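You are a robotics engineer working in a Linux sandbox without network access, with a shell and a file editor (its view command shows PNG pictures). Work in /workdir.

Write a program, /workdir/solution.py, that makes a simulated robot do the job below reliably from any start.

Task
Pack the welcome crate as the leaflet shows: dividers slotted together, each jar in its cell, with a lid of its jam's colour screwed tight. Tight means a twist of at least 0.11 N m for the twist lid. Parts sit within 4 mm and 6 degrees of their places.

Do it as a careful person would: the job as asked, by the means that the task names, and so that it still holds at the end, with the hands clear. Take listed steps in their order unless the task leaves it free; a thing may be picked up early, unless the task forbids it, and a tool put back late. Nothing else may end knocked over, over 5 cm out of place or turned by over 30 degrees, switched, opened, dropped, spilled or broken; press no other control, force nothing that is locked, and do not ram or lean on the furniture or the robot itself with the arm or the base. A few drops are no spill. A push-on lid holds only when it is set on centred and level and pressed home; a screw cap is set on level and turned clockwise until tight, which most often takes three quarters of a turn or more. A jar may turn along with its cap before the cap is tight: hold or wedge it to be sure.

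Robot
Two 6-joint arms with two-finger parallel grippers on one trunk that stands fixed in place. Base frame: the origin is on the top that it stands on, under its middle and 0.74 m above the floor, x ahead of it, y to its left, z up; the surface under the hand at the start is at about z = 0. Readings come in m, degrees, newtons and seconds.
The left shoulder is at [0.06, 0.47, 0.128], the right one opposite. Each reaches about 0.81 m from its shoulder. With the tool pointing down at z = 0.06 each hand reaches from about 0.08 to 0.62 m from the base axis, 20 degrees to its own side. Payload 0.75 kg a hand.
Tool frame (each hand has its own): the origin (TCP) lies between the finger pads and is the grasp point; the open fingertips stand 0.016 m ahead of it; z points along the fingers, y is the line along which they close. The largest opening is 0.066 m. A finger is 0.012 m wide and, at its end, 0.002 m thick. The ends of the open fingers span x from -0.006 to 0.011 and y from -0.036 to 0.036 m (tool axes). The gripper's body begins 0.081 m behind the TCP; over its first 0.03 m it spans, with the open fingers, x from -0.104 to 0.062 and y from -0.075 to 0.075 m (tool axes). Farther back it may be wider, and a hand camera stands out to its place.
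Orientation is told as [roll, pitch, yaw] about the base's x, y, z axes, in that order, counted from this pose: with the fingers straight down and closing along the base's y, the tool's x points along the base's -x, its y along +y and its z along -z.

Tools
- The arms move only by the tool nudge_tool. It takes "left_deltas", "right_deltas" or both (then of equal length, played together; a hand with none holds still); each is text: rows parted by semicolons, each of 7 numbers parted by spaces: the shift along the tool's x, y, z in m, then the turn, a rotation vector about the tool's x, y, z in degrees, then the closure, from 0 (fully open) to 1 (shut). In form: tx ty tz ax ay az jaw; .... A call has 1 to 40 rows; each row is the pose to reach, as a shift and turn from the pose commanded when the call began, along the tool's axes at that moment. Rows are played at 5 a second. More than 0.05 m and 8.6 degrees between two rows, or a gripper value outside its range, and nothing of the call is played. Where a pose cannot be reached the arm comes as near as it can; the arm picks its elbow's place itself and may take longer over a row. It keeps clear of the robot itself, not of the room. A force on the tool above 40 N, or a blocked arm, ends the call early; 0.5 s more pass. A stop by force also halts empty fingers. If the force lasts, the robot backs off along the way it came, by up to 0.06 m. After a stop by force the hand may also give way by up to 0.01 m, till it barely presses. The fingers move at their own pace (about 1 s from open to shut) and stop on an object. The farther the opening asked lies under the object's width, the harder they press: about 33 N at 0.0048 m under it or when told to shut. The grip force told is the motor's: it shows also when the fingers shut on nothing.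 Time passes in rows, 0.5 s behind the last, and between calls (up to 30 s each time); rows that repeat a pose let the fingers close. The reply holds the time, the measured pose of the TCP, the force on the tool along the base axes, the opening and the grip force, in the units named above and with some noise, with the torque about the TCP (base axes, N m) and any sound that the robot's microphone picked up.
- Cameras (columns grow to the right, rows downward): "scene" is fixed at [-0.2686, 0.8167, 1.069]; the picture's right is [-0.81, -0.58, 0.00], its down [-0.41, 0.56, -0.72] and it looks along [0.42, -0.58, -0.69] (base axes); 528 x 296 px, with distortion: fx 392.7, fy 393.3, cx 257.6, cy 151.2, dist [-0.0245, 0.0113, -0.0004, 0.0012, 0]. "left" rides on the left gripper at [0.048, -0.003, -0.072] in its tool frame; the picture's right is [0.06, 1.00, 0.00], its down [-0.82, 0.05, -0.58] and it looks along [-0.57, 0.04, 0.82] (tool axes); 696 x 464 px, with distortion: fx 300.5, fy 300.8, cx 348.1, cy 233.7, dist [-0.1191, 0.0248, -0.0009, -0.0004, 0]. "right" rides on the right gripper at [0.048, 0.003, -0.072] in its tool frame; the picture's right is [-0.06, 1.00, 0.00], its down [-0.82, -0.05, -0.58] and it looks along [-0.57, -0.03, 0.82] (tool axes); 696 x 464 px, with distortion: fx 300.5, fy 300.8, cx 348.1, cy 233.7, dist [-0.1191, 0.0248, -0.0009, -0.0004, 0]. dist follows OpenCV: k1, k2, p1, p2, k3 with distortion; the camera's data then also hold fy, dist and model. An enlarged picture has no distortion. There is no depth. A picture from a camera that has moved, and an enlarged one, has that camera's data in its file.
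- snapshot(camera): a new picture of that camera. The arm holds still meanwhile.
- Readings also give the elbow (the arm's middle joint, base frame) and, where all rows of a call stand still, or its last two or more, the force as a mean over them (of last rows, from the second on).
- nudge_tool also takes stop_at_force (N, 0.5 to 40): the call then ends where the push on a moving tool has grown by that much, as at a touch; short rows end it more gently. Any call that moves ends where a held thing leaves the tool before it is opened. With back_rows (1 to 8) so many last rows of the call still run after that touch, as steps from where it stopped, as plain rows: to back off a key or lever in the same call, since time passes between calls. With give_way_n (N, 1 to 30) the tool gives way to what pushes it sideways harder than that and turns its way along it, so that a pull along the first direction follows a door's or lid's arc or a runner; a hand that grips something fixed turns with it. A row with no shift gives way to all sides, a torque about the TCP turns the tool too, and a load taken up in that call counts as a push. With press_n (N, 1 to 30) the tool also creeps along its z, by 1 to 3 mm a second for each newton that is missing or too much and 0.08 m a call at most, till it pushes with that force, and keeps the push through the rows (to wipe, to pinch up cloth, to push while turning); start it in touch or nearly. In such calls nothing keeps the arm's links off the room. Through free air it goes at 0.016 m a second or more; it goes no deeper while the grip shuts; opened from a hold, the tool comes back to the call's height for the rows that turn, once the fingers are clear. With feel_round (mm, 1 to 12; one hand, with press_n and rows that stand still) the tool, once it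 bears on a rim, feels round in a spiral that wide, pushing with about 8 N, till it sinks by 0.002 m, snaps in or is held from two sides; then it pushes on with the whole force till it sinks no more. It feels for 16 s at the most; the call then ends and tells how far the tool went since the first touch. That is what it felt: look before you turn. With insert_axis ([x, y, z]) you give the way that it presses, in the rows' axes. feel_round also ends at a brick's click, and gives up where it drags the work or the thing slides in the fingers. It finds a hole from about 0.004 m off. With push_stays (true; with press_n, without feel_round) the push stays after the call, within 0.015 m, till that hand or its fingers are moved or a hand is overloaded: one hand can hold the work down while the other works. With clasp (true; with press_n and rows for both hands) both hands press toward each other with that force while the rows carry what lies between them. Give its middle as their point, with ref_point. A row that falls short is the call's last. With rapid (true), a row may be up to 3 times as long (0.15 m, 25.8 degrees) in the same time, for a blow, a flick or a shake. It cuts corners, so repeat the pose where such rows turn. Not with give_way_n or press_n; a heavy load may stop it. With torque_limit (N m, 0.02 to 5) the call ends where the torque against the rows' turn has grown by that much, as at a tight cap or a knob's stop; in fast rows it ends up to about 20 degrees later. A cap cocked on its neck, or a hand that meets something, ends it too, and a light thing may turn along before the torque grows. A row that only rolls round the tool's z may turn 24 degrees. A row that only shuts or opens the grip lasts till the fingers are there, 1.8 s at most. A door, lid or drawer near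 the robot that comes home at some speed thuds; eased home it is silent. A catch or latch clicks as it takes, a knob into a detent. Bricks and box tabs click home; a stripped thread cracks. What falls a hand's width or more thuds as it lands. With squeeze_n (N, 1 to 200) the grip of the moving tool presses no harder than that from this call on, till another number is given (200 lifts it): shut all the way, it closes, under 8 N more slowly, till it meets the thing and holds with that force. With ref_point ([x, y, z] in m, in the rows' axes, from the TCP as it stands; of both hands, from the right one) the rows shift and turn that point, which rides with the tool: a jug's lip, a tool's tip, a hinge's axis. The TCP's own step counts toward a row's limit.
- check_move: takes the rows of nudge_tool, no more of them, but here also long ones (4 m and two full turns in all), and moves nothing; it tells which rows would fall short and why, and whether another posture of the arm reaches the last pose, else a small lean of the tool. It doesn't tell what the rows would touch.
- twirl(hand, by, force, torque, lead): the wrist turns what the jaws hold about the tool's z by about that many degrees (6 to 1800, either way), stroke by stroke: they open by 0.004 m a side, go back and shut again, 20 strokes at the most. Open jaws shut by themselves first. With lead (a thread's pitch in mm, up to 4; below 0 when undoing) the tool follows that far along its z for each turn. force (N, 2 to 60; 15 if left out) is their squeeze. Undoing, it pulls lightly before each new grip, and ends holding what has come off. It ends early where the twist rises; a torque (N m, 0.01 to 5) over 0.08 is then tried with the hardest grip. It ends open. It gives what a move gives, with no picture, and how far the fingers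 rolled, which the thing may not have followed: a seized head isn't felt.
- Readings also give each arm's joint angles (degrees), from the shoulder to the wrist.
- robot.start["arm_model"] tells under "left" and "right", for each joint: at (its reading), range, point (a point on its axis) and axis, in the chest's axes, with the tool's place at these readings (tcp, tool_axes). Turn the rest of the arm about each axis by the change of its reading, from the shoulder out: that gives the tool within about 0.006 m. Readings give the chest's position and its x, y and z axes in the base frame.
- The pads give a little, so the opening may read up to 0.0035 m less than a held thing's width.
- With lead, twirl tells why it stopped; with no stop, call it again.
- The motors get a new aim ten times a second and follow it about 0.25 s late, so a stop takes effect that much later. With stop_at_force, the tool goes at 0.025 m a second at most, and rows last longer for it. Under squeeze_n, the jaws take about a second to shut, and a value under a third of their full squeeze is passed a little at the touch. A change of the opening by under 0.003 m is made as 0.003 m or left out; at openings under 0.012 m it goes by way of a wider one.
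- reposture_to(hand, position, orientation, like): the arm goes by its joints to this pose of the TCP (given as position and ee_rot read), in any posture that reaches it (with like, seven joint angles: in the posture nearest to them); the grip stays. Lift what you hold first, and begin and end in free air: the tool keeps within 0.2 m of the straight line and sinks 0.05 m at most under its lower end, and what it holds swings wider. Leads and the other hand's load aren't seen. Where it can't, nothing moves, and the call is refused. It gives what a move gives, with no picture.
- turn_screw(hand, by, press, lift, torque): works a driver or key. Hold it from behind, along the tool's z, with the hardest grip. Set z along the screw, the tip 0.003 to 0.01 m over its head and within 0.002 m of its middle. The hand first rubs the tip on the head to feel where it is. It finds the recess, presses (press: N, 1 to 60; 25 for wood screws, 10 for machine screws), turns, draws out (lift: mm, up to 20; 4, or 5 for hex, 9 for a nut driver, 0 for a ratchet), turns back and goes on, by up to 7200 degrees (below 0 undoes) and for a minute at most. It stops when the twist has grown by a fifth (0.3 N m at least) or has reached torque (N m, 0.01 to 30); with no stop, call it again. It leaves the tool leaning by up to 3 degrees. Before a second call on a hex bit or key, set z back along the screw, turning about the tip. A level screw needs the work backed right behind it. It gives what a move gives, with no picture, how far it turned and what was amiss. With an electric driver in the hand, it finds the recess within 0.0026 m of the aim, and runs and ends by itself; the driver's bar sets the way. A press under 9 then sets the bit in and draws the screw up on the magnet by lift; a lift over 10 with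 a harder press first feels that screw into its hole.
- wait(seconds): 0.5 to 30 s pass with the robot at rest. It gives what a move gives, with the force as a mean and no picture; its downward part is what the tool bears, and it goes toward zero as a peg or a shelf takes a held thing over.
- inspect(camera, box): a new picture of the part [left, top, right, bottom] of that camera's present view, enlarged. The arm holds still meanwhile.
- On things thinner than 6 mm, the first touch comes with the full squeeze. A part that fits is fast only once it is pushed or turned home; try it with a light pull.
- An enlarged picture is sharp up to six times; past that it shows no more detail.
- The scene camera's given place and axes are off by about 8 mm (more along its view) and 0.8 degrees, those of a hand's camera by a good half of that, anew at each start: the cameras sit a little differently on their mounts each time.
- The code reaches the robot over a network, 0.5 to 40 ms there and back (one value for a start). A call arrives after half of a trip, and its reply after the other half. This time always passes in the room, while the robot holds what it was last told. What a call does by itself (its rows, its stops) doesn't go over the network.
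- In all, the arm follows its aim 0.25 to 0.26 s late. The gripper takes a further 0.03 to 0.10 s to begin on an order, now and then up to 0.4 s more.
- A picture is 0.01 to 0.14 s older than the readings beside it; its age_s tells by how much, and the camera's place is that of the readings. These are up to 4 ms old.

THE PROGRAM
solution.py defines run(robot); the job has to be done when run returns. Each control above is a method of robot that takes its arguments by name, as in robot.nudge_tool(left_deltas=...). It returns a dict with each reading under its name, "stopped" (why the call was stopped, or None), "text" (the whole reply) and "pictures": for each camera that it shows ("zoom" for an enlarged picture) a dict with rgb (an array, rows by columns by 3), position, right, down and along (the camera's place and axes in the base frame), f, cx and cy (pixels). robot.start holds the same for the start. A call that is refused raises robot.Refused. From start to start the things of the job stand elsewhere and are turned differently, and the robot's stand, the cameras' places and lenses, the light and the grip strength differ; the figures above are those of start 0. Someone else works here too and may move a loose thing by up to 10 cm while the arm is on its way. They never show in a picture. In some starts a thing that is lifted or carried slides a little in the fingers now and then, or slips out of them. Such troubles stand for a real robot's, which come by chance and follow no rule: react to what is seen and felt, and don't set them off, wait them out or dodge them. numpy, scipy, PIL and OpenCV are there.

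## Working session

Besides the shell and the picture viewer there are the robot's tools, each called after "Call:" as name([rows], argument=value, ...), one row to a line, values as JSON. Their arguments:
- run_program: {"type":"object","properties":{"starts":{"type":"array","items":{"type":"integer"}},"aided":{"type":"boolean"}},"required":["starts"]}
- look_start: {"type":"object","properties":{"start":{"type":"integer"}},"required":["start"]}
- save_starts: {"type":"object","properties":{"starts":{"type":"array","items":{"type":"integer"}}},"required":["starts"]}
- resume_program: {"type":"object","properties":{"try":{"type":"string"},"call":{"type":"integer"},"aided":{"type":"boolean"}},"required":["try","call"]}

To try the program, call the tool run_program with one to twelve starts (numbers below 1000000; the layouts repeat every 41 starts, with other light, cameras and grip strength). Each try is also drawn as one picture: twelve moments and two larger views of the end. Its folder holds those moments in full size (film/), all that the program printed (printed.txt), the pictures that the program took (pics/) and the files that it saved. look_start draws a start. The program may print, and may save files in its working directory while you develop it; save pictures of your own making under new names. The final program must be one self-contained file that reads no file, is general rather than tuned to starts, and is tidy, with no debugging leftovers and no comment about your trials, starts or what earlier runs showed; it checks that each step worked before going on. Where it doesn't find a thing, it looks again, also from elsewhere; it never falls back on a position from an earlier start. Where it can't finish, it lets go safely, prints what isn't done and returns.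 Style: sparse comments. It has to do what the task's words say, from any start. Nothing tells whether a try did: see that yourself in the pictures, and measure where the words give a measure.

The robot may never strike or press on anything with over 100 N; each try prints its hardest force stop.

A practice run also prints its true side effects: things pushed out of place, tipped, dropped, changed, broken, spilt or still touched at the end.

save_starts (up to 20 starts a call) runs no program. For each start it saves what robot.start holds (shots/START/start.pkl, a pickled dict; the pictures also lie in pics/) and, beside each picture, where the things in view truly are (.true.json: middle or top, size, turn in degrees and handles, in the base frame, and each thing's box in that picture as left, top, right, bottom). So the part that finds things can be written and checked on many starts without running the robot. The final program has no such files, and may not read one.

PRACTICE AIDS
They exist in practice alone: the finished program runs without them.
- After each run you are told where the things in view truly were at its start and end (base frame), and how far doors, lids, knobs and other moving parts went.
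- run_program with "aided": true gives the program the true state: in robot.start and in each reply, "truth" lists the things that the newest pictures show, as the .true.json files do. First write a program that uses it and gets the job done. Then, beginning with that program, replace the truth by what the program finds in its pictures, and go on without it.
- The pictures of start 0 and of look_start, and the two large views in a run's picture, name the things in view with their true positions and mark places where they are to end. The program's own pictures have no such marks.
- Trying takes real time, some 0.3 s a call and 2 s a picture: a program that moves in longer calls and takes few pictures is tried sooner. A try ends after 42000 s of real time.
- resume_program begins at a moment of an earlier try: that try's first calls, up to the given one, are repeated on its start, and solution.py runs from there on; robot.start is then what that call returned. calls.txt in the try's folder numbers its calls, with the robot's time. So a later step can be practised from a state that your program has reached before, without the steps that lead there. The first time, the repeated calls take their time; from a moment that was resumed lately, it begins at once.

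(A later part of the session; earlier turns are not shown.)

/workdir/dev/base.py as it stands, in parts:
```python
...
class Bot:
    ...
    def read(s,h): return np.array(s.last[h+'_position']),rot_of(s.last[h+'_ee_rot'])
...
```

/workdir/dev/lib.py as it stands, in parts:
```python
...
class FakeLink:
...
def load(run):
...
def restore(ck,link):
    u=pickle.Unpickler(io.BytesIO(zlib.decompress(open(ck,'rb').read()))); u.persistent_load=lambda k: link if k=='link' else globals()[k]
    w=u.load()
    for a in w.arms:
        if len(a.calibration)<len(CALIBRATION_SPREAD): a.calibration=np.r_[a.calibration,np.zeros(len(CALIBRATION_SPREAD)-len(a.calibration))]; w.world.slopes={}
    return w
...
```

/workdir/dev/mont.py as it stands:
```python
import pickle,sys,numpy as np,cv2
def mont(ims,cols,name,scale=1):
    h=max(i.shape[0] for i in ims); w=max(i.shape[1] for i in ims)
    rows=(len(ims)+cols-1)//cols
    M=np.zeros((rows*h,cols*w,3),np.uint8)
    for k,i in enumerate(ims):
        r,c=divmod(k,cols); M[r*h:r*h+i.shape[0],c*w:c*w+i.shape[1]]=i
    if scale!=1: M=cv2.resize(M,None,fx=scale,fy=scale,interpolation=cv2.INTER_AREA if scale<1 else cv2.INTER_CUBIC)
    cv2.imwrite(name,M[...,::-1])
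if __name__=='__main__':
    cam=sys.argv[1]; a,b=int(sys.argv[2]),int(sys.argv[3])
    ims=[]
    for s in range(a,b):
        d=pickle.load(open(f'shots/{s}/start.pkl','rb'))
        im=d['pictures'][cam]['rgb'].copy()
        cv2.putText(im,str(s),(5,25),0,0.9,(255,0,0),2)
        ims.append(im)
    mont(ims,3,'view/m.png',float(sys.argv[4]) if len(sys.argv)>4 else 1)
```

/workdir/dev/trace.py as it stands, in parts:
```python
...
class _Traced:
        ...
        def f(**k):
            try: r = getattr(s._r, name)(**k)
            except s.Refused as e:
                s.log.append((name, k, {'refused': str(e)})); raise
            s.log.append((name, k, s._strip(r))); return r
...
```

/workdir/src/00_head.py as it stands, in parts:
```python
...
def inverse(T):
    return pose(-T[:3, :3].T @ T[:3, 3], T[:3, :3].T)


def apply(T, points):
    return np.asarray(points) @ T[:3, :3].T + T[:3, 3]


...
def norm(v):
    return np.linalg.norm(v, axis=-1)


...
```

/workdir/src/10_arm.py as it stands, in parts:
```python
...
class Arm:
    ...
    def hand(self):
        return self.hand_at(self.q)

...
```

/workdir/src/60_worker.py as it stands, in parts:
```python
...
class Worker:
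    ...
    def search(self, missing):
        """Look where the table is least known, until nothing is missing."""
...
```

View /workdir/view/m.png

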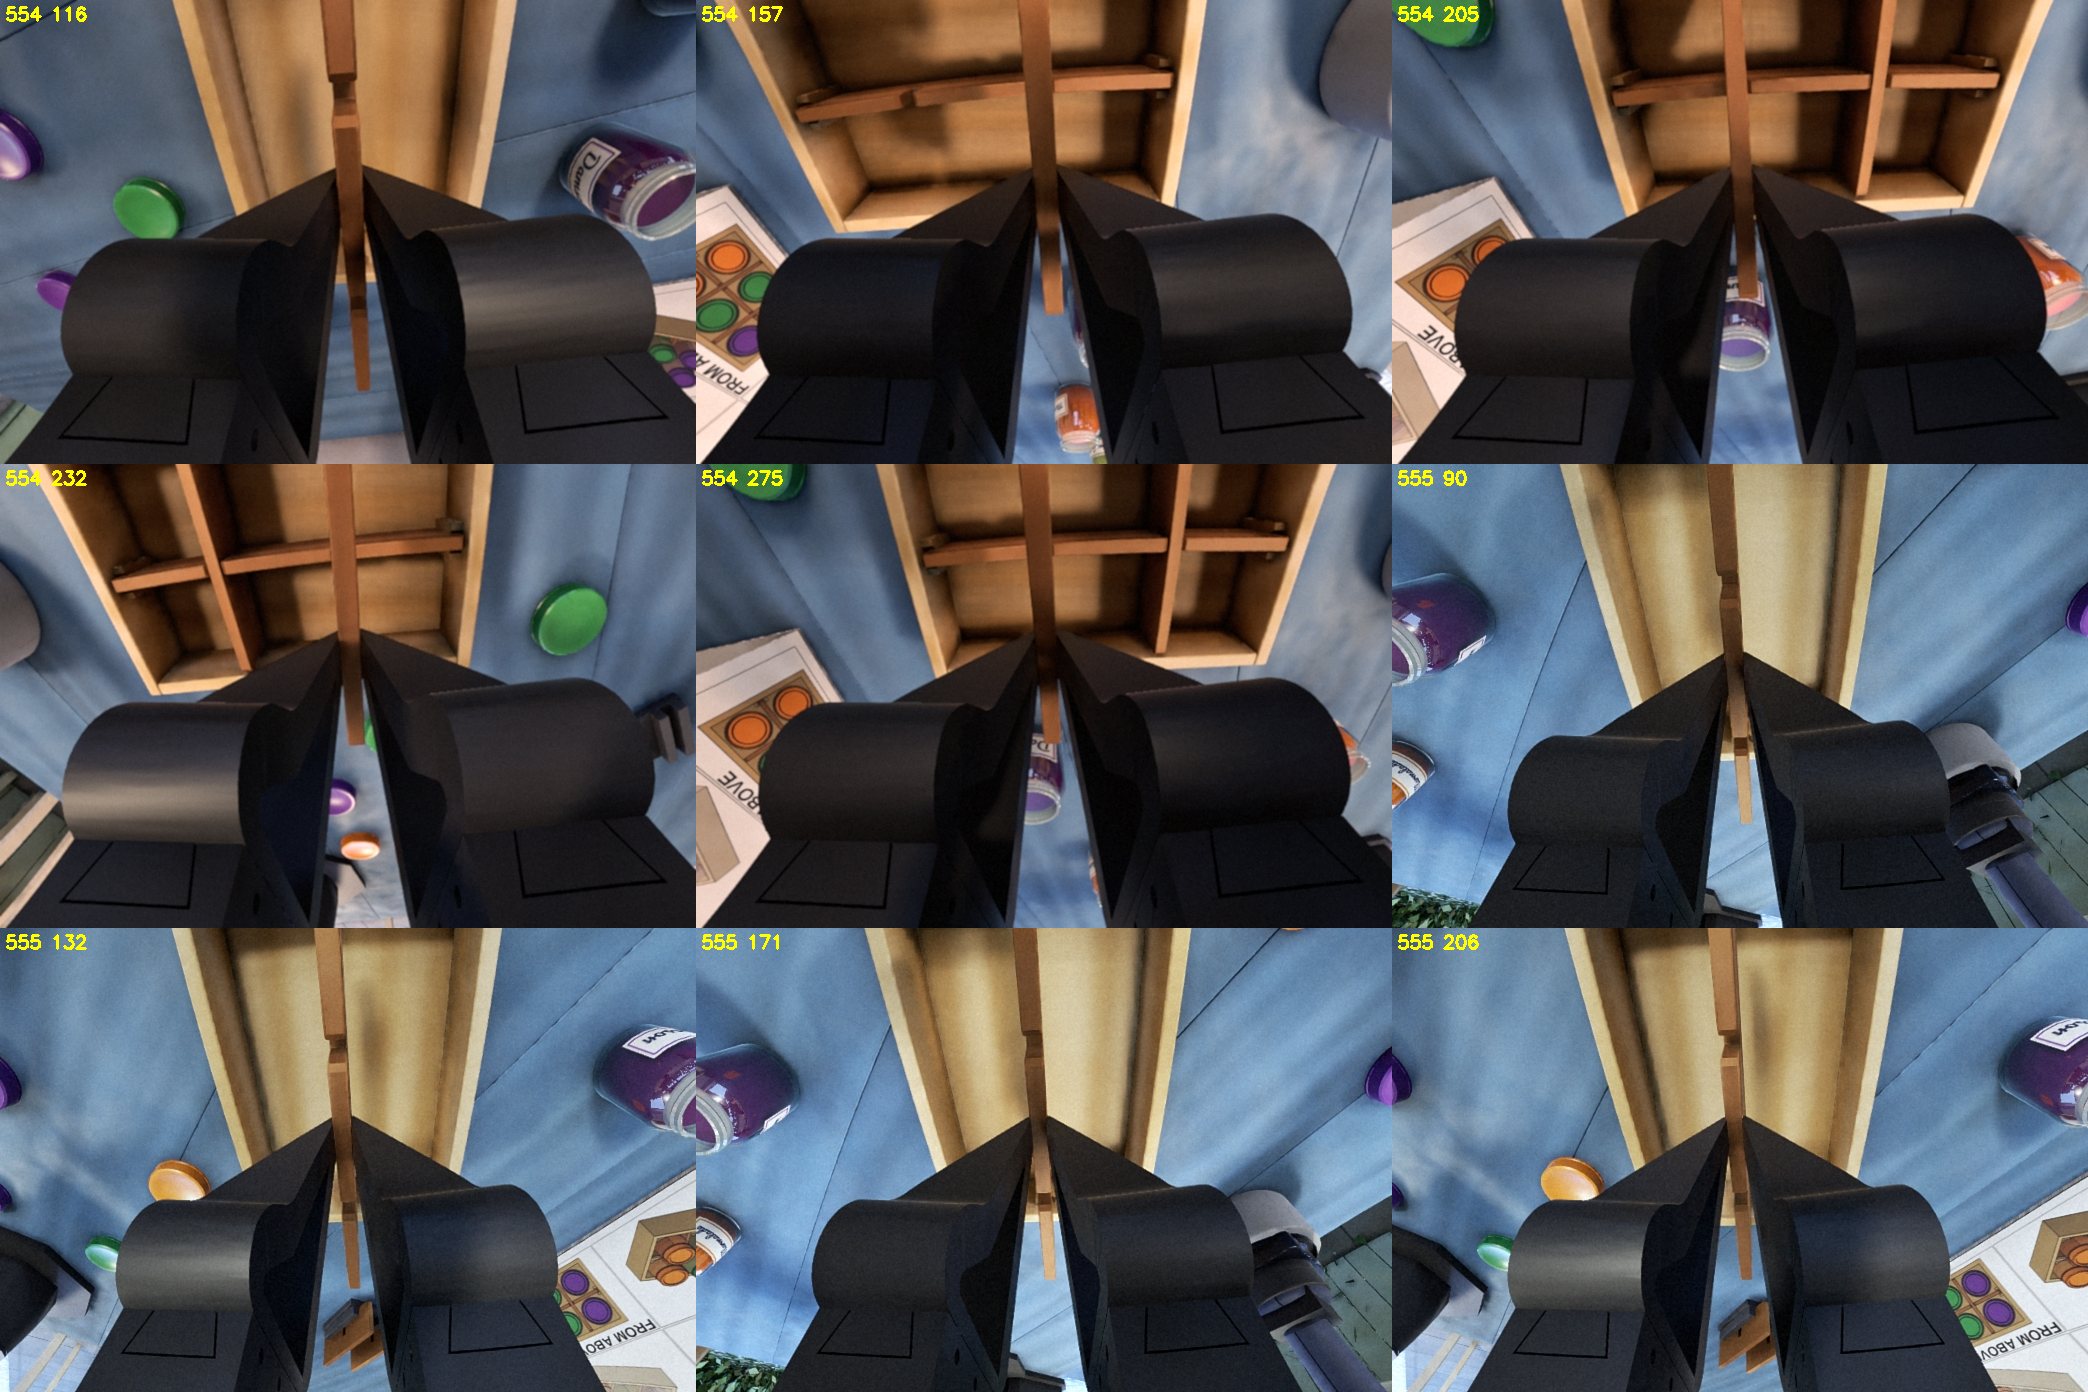

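```bash
cd /workdir/dev; cat > v2.py <<'E'
from lib import *
import re
out=[]
for d in sorted(glob.glob('/workdir/runs/0[23][12469]_*')):
    if not os.path.exists(d+'/log.pkl'): continue
    log=pickle.load(open(d+'/log.pkl','rb')); L=FakeLink(log[0][2]); N=open(d+'/notes.txt').read()
    cks=sorted(glob.glob(d+'/ck*.ck'),key=lambda f:int(f.split('ck')[-2][:-1]))
    for m in re.finditer(r'\[(\d+)\] grab divider (\w+) (\S+)',N):
        a=int(m.group(1)); 
        try: w=restore([c for c in cks if int(c.split('ck')[-2][:-1])<=a][-1],L)
        except Exception as e: continue
        arm=w.arms[m.group(2)=='right']
        e=re.search(r'\[(\d+)\] (  lower|TROUBLE)',N[m.end():]); b=int(e.group(1))-3 if e else len(log)-1
        res=re.search(r'\] (seat|TROUBLE.*)',N[m.end():]); T=[]
        for i in range(a,b+1):
            n,k,r=log[i]
            if 'left_position' in r: L.last=r
            D=sorted([t for t in r.get('truth') or [] if 'divider' in t['name'] and 'stand' not in t['name']],key=lambda t:norm(t['centre']-arm.hand[:3,3]))
            if D and norm(D[0]['centre']-arm.hand[:3,3])<.07: T.append((i,*apply(inverse(arm.hand),D[0]['centre'])*1e3,D[0]['tilt'])); name=D[0]['name'][:5]
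        T=np.array(T)
        if len(T)<2: print(d[-11:],a,'few',res and res.group(1)); continue
        ch=T[-1,1:]-T[0,1:]; out.append(ch)
        if abs(ch[0])>2 or abs(ch[2])>2.2 or ch[3]>2 or not res or 'seat' not in res.group(1): print(d[-11:],a,name,'x0 %.0f'%T[0,1],'lift',np.round(T[1,1:]-T[0,1:]),'end',np.round(ch),res and res.group(1)[-22:])
print(len(out))
E
python v2.py
```

```text
021_start10 87 long  x0 -3 lift [0. 0. 0. 0.] end [7. 3. 2. 5.] seat
021_start10 139 short x0 -29 lift [ 0. -0. -1.  0.] end [ 5.  4. -3.  6.] seat
021_start10 189 short x0 18 lift [ 0. -0.  0.  0.] end [ 5. -2. -0.  6.] seat
021_start12 88 long  x0 1 lift [ 0. -0. -1.  0.] end [ 2. -2. -0.  5.] seat
021_start12 142 short x0 22 lift [-0. -0.  1.  0.] end [ 0. -2. -1.  6.] seat
021_start16 61 long  x0 -5 lift [ 0. -0.  0.  0.] end [2. 4. 4. 5.] seat
021_start16 160 short x0 20 lift [-1. -1. -0.  0.] end [4. 0. 1. 6.] seat
021_start20 115 long  x0 -2 lift [ 0.  0. -0.  0.] end [ 6. -1.  3.  1.] seat
021_start20 157 short x0 -21 lift [-1. -0. -0.  0.] end [ 3. -1.  2.  0.] seat
021_start20 199 short x0 22 lift [-0.  1. -0.  0.] end [ 4. -0.  3.  0.] seat
021_start24 116 long  x0 5 lift [-1.  0. -0.  1.] end [-2. -0.  0.  5.] seat
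021_start24 210 short x0 -20 lift [-0.  0.  0.  0.] end [-0.  0.  0.  6.] seat
021_start29 202 long  x0 3 lift [-0.  0.  1.  0.] end [-9.  9.  2.  6.] seat
021_start29 253 short x0 26 lift [-1.  0.  1.  0.] end [-5. -0.  0.  1.] seat
021_start29 298 short x0 25 lift [-1. -0.  0.  0.] end [-1. 14.  1.  6.] seat
021_start32 112 long  x0 -2 lift [ 0.  1. -0.  0.] end [7. 0. 3. 0.] seat
021_start32 154 short x0 18 lift [1. 0. 0. 0.] end [ 6.  6. -1.  5.] seat
021_start32 205 short x0 19 lift [-0. -0.  1.  2.] end [ 4. -4.  0.  8.] seat
021_start36 232 long  x0 -2 lift [1. 1. 0. 0.] end [2. 1. 0. 0.] seat
021_start36 275 short x0 22 lift [-0.  1. -0.  0.] end [1. 1. 1. 5.] seat
021_start36 323 short x0 23 lift [-0.  1.  0.  0.] end [1. 1. 0. 5.] seat
021_start37 151 short x0 20 lift [-0. -1.  0.  0.] end [5. 2. 2. 0.] seat
021_start37 198 short x0 20 lift [-0.  0. -0.  0.] end [7. 2. 1. 0.] seat
/021_start5 113 long  x0 6 lift [-1. -0. -1.  0.] end [-5. -8. -3.  6.] ivider did not go home
/021_start5 235 short x0 29 lift [-0.  0.  0.  1.] end [-1. -4. -1.  5.] seat
/021_start9 143 long  x0 1 lift [ 0.  1. -0.  1.] end [-7.  3.  3.  6.] ivider did not go home
/022_start0 103 long  x0 2 lift [-0.  0. -0.  0.] end [-2.  0.  0.  1.] seat
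/022_start0 149 short x0 25 lift [ 0. -1.  0.  0.] end [ 0. -5.  0.  6.] seat
/022_start0 201 short x0 25 lift [0. 0. 1. 1.] end [ 1. -5.  0.  6.] seat
/022_start1 80 long  x0 5 lift [ 0. -0. -0.  0.] end [-3. -1. -0.  1.] seat
/022_start1 125 short x0 27 lift [-1.  0.  0.  0.] end [ 0. -7. -1.  6.] seat
/022_start1 168 short x0 27 lift [-0.  0. -0.  0.] end [ 1. -6. -0.  6.] seat
022_start11 152 long  x0 -1 lift [ 0.  1. -0.  0.] end [-1. -6.  1.  6.] seat
022_start11 197 short x0 21 lift [ 0. -0.  0.  0.] end [ 6. -6. -0.  6.] seat
022_start11 248 short x0 20 lift [ 1. -0. -0.  0.] end [ 6. -5.  0.  0.] seat
/022_start2 56 long  x0 -1 lift [-0. -0. -0.  0.] end [ 2. -0.  0.  6.] seat
/022_start2 105 short x0 20 lift [-1. -0.  0.  0.] end [-1.  4.  1.  5.] seat
/022_start2 155 short x0 21 lift [-0. -0.  0.  0.] end [ 5.  3. -0.  6.] seat
022_start29 128 long  x0 0 lift [-1.  1. -1.  0.] end [-5.  7. -0.  0.] seat
022_start29 175 short x0 23 lift [ 0. -0. -0.  0.] end [-3. -0.  1.  1.] seat
/022_start3 93 long  x0 -6 lift [ 1.  0. -0.  0.] end [6. 4. 4. 5.] seat
/022_start3 142 short x0 17 lift [-0.  0. -0.  0.] end [ 2.  0. -1.  0.] seat
/022_start3 188 short x0 19 lift [-1. -0. -0.  0.] end [1. 0. 1. 8.] seat
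022_start36 120 long  x0 -1 lift [ 1.  0. -0.  0.] end [-2.  2.  1.  5.] seat
022_start36 168 short x0 23 lift [-0.  1.  0.  0.] end [ 2. -0. -0.  5.] seat
022_start36 219 short x0 23 lift [1. 0. 0. 0.] end [2. 0. 1. 1.] seat
022_start38 135 short x0 -19 lift [ 0.  0. -1.  0.] end [-4. -3.  1.  5.] seat
022_start38 181 short x0 -26 lift [-1. -0. -0.  0.] end [-4.  5. -0.  0.] seat
/022_start6 145 short x0 23 lift [ 1. -1. -1.  0.] end [  7. -10.   0.   0.] seat
/022_start6 184 short x0 24 lift [-0. -0.  0.  0.] end [ -9. -10.  -1.   6.] seat
/022_start8 77 long  x0 -4 lift [ 0.  1. -0.  0.] end [4. 3. 2. 1.] seat
/022_start8 120 short x0 19 lift [0. 1. 0. 0.] end [5. 2. 1. 0.] seat
/022_start8 162 short x0 19 lift [ 0. -0.  0.  0.] end [5. 1. 1. 5.] seat
/022_start9 124 long  x0 1 lift [-0.  0. -0.  0.] end [-4.  3.  1.  5.] seat
/022_start9 218 short x0 22 lift [0. 0. 0. 0.] end [0. 4. 1. 5.] seat
/022_start9 267 few TROUBLE short divider it slipped out of the fingers
026_start13 60 long  x0 2 lift [-0.  0. -0. -1.] end [ 5. 13. -1. -1.] seat
026_start13 105 short x0 21 lift [ 1. -1.  0.  0.] end [ 5.  4. -0.  6.] seat
026_start13 151 short x0 23 lift [-0. -0. -1. -1.] end [ 4.  4. -0. -1.] seat
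026_start17 68 long  x0 4 lift [-1. -1.  0.  0.] end [-3. -3. -1.  1.] seat
026_start17 114 short x0 24 lift [-0. -0.  0.  0.] end [-1. -2. -1.  5.] seat
026_start17 155 short x0 24 lift [ 0. -0.  0.  0.] end [-1. -1. -0.  6.] seat
026_start19 83 long  x0 4 lift [ 1. -1.  0.  0.] end [-4. -1. -3.  5.] seat
026_start21 167 short x0 21 lift [-0.  0. -0.  0.] end [ 3. -2. -0.  1.] seat
026_start21 212 short x0 20 lift [-0.  0. -0.  0.] end [ 3. -3.  0.  0.] seat
026_start22 89 long  x0 -4 lift [-1. -0.  1.  0.] end [4. 1. 2. 6.] seat
026_start22 141 short x0 16 lift [-0. -1.  0.  0.] end [ 6.  7. -0.  5.] seat
026_start22 187 short x0 17 lift [-0.  0. -1.  0.] end [4. 7. 1. 6.] seat
026_start23 108 long  x0 7 lift [-0. -1. -1.  0.] end [-5. -7. -1.  6.] seat
026_start23 157 short x0 30 lift [-1.  0. -0.  0.] end [-3. -3.  0.  0.] seat
026_start23 204 short x0 29 lift [ 0. -0. -0.  0.] end [-3. -3. -0.  6.] seat
026_start26 115 long  x0 0 lift [ 1.  0. -0.  0.] end [-4.  1. -0.  1.] seat
026_start26 162 short x0 24 lift [-0.  0.  0.  0.] end [ 4.  1. -0.  5.] seat
026_start26 212 short x0 24 lift [-0.  0.  1.  0.] end [3. 1. 1. 1.] seat
026_start38 121 long  x0 -1 lift [-0.  0. -0.  0.] end [1. 2. 0. 5.] seat
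026_start38 171 short x0 23 lift [-1. -0.  0.  0.] end [-4.  6. -0.  6.] ivider did not go home
026_start38 259 short x0 -18 lift [-1. -0.  0.  0.] end [ 3.  2. -0.  6.] ivider did not go home
/026_start4 245 short x0 27 lift [ 0. -1. -0.  0.] end [-0. -4.  0.  0.] ivider did not go home
/032_start0 147 short x0 27 lift [-1. -0.  0.  0.] end [-0. -4. -1.  6.] seat
/032_start0 195 short x0 26 lift [-0.  0. -0.  0.] end [-1. -4.  1.  8.] seat
032_start25 82 long  x0 1 lift [1. 0. 0. 0.] end [-10. -11.   0.   0.] seat
032_start25 126 short x0 -21 lift [-0.  0.  1.  0.] end [ 3.  0. -0.  6.] seat
032_start25 169 short x0 -22 lift [-0.  1. -0.  0.] end [ 3.  0. -0.  0.] seat
032_start27 83 long  x0 -6 lift [-1. -1.  0.  0.] end [2. 2. 4. 2.] seat
032_start27 126 short x0 17 lift [-0. -0.  0.  0.] end [11. -1. -1.  6.] seat
032_start27 170 short x0 17 lift [-1.  1.  0.  0.] end [11.  0.  2.  4.] seat
032_start28 62 long  x0 -10 lift [ 1. -1.  0.  0.] end [ 5.  5. -1.  0.] seat
032_start28 105 short x0 12 lift [-0.  0.  0.  0.] end [ 9. -2. -0.  0.] seat
032_start28 147 short x0 13 lift [-1. -0.  1.  0.] end [ 9. -2.  0.  5.] seat
/032_start3 88 long  x0 -8 lift [-0.  0. -0.  0.] end [ 9.  5. -0.  6.] seat
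/032_start3 134 short x0 17 lift [-0. -0. -0.  0.] end [2. 0. 1. 5.] seat
/032_start3 180 short x0 17 lift [ 0. -1. -0.  0.] end [ 3. -0.  0.  1.] seat
032_start31 58 long  x0 2 lift [-1. -0.  0.  0.] end [-3. -2.  0.  0.] seat
032_start31 101 short x0 26 lift [-0.  0.  1.  0.] end [-3. -3.  0.  6.] seat
032_start31 148 short x0 25 lift [-0.  0.  0.  0.] end [-2. -3. -0.  0.] seat
032_start33 109 long  x0 9 lift [ 0. -0.  0.  0.] end [-4. -3.  1.  0.] seat
032_start33 150 short x0 29 lift [ 0.  0. -1.  0.] end [-3. -3. -0.  6.] seat
032_start33 196 short x0 29 lift [-0. -1.  0.  0.] end [-3. -3.  0.  1.] seat
032_start34 123 long  x0 0 lift [ 0.  0. -0.  0.] end [-3.  2.  0.  6.] seat
032_start34 171 few TROUBLE short divider the fingers missed the divider
032_start39 63 long  x0 6 lift [-0.  0. -0.  0.] end [-3.  0. -1.  0.] seat
032_start39 104 short x0 27 lift [-0. -0.  1.  0.] end [-3.  1. -0.  6.] seat
032_start39 150 short x0 26 lift [-0.  1.  1.  0.] end [-2.  1. -0.  5.] seat
/032_start9 130 long  x0 2 lift [-0.  0. -1.  0.] end [-3.  1.  1.  6.] seat
/032_start9 180 short x0 22 lift [ 0.  0. -0.  0.] end [-0.  4.  0.  6.] seat
/032_start9 230 short x0 22 lift [-0.  0.  0.  0.] end [ 1. -0. -1.  6.] seat
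034_start42 89 long  x0 3 lift [ 0.  0. -0.  0.] end [-1. -2.  2.  5.] seat
034_start42 136 short x0 27 lift [-1. -0. -0.  0.] end [-8. -3. -0.  6.] seat
034_start43 100 short x0 21 lift [-0. -0.  0.  0.] end [-0.  5.  0.  6.] seat
034_start43 145 short x0 20 lift [-1.  0. -0.  0.] end [5. 2. 1. 1.] seat
034_start47 85 long  x0 2 lift [ 0.  0. -0.  0.] end [  6. -13.  -1.   4.] seat
034_start47 128 short x0 24 lift [ 0. -0. -0.  0.] end [ 0. -3. -0.  5.] seat
034_start47 175 short x0 25 lift [-0. -1. -0.  0.] end [ 1. -4.  0.  6.] seat
034_start48 83 long  x0 3 lift [-0.  0. -0.  0.] end [-2. -2. -1.  0.] seat
034_start48 163 short x0 23 lift [ 1. -0. -0.  0.] end [-1. -3.  0.  6.] seat
034_start49 59 long  x0 -2 lift [-0. -0.  0.  0.] end [5. 1. 5. 1.] seat
034_start49 98 short x0 20 lift [ 0. -0. -0.  0.] end [ 5. -0.  0.  1.] seat
034_start49 142 short x0 20 lift [-0. -0.  0.  0.] end [ 6. -0.  0.  1.] seat
034_start51 88 long  x0 -8 lift [ 0.  1.  0. -1.] end [13. -2.  6.  4.] ivider did not go home
034_start51 176 short x0 -30 lift [-0. -0.  1.  0.] end [ 6.  4. -2.  6.] seat
034_start51 225 short x0 17 lift [ 0. -1.  0.  0.] end [ 4.  3. -1.  0.] seat
034_start52 146 long  x0 2 lift [-0.  1.  0.  0.] end [-1. -4. -0.  6.] seat
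034_start52 195 short x0 20 lift [-1.  0. -0.  0.] end [ 5. -3. -0.  5.] seat
034_start52 246 short x0 22 lift [-0.  0.  0.  0.] end [ 5. -3.  1.  0.] seat
034_start53 151 short x0 24 lift [-1.  1.  0.  0.] end [-1.  0. -0.  6.] seat
034_start65 114 long  x0 3 lift [ 0. -1.  1.  1.] end [-2. -1. -1.  6.] seat
034_start71 106 short x0 23 lift [-0. -0.  0.  0.] end [-1.  0. -0.  6.] seat
034_start79 102 long  x0 2 lift [-1. -0.  0.  0.] end [-1. -2. -0.  5.] seat
034_start79 150 short x0 21 lift [ 0. -0. -0.  0.] end [-5.  5.  0.  0.] seat
034_start79 193 short x0 -19 lift [-1.  0. -0.  0.] end [-6.  4.  0.  5.] seat
039_start46 107 long  x0 5 lift [-0. -0.  0.  0.] end [-3. -8. -1.  6.] seat
039_start46 155 short x0 28 lift [-1.  0. -0.  0.] end [-2. -5. -0.  6.] seat
039_start46 197 short x0 28 lift [-1. -0.  0.  0.] end [-2. -5. -1.  6.] seat
39_start502 103 long  x0 -5 lift [1. 0. 0. 1.] end [9. 3. 4. 5.] ivider did not go home
39_start502 192 short x0 -30 lift [-0. -0. -0.  0.] end [ 4.  4. -2.  6.] seat
39_start502 239 short x0 17 lift [-1. -1. -0.  0.] end [ 6. -1.  0.  0.] seat
39_start503 80 long  x0 0 lift [ 0. -0.  0.  0.] end [-2. -6. -0.  1.] seat
39_start503 124 short x0 21 lift [-1. -0. -0.  0.] end [ 5. -5. -0.  0.] seat
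39_start503 162 short x0 21 lift [0. 0. 0. 0.] end [ 5. -5. -1.  0.] seat
39_start519 84 long  x0 -6 lift [-0.  1. -0.  0.] end [3. 4. 0. 6.] seat
39_start519 127 short x0 18 lift [-1. -0.  0.  0.] end [11. -1. -0.  6.] seat
39_start519 167 short x0 19 lift [-1.  0. -0.  0.] end [12.  1.  0.  5.] seat
39_start523 61 long  x0 2 lift [-0.  1. -0.  0.] end [-2. -2.  1.  1.] seat
39_start523 145 short x0 24 lift [-0. -0. -0.  0.] end [-0. -4. -0.  5.] seat
39_start534 97 short x0 26 lift [-0. -1.  0.  0.] end [-7. -4. -0.  5.] seat
39_start535 62 long  x0 -1 lift [-0. -0. -0.  0.] end [ 2. -1.  2.  5.] seat
39_start535 153 short x0 21 lift [0. 0. 0. 0.] end [5. 3. 2. 1.] seat
39_start552 89 long  x0 7 lift [-0. -1.  0.  0.] end [-5. -2. -2.  5.] seat
39_start552 132 short x0 28 lift [-0. -0.  0.  0.] end [-2. -4.  0.  1.] seat
39_start554 111 long  x0 -1 lift [ 1.  0. -0.  0.] end [ 5. -3.  0.  0.] seat
39_start554 152 short x0 21 lift [ 0. -0. -0.  0.] end [ 3. -2.  2. 10.] seat
39_start554 200 short x0 21 lift [-4. -0. 23. 32.] end [-2. -3. 23. 31.] ivider did not go home
39_start555 86 long  x0 -3 lift [-0. -0.  0.  1.] end [ 5.  2. 15.  5.] ivider did not go home
39_start558 83 long  x0 1 lift [ 0. -0. -0.  0.] end [-10. -11.   2.   6.] seat
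39_start558 128 short x0 -22 lift [-0.  1.  0.  0.] end [ 4.  0. -0.  0.] seat
39_start558 165 short x0 -21 lift [-0. -0.  1.  0.] end [ 4. -0. -1.  6.] seat
39_start559 136 long  x0 1 lift [ 1. -0.  0.  0.] end [-3.  0.  0.  6.] seat
39_start559 182 short x0 21 lift [0. 0. 0. 0.] end [ 5.  2. -1.  5.] seat
39_start559 230 short x0 23 lift [-1.  0. -0.  0.] end [ 5.  3. -1.  5.] seat
190
```

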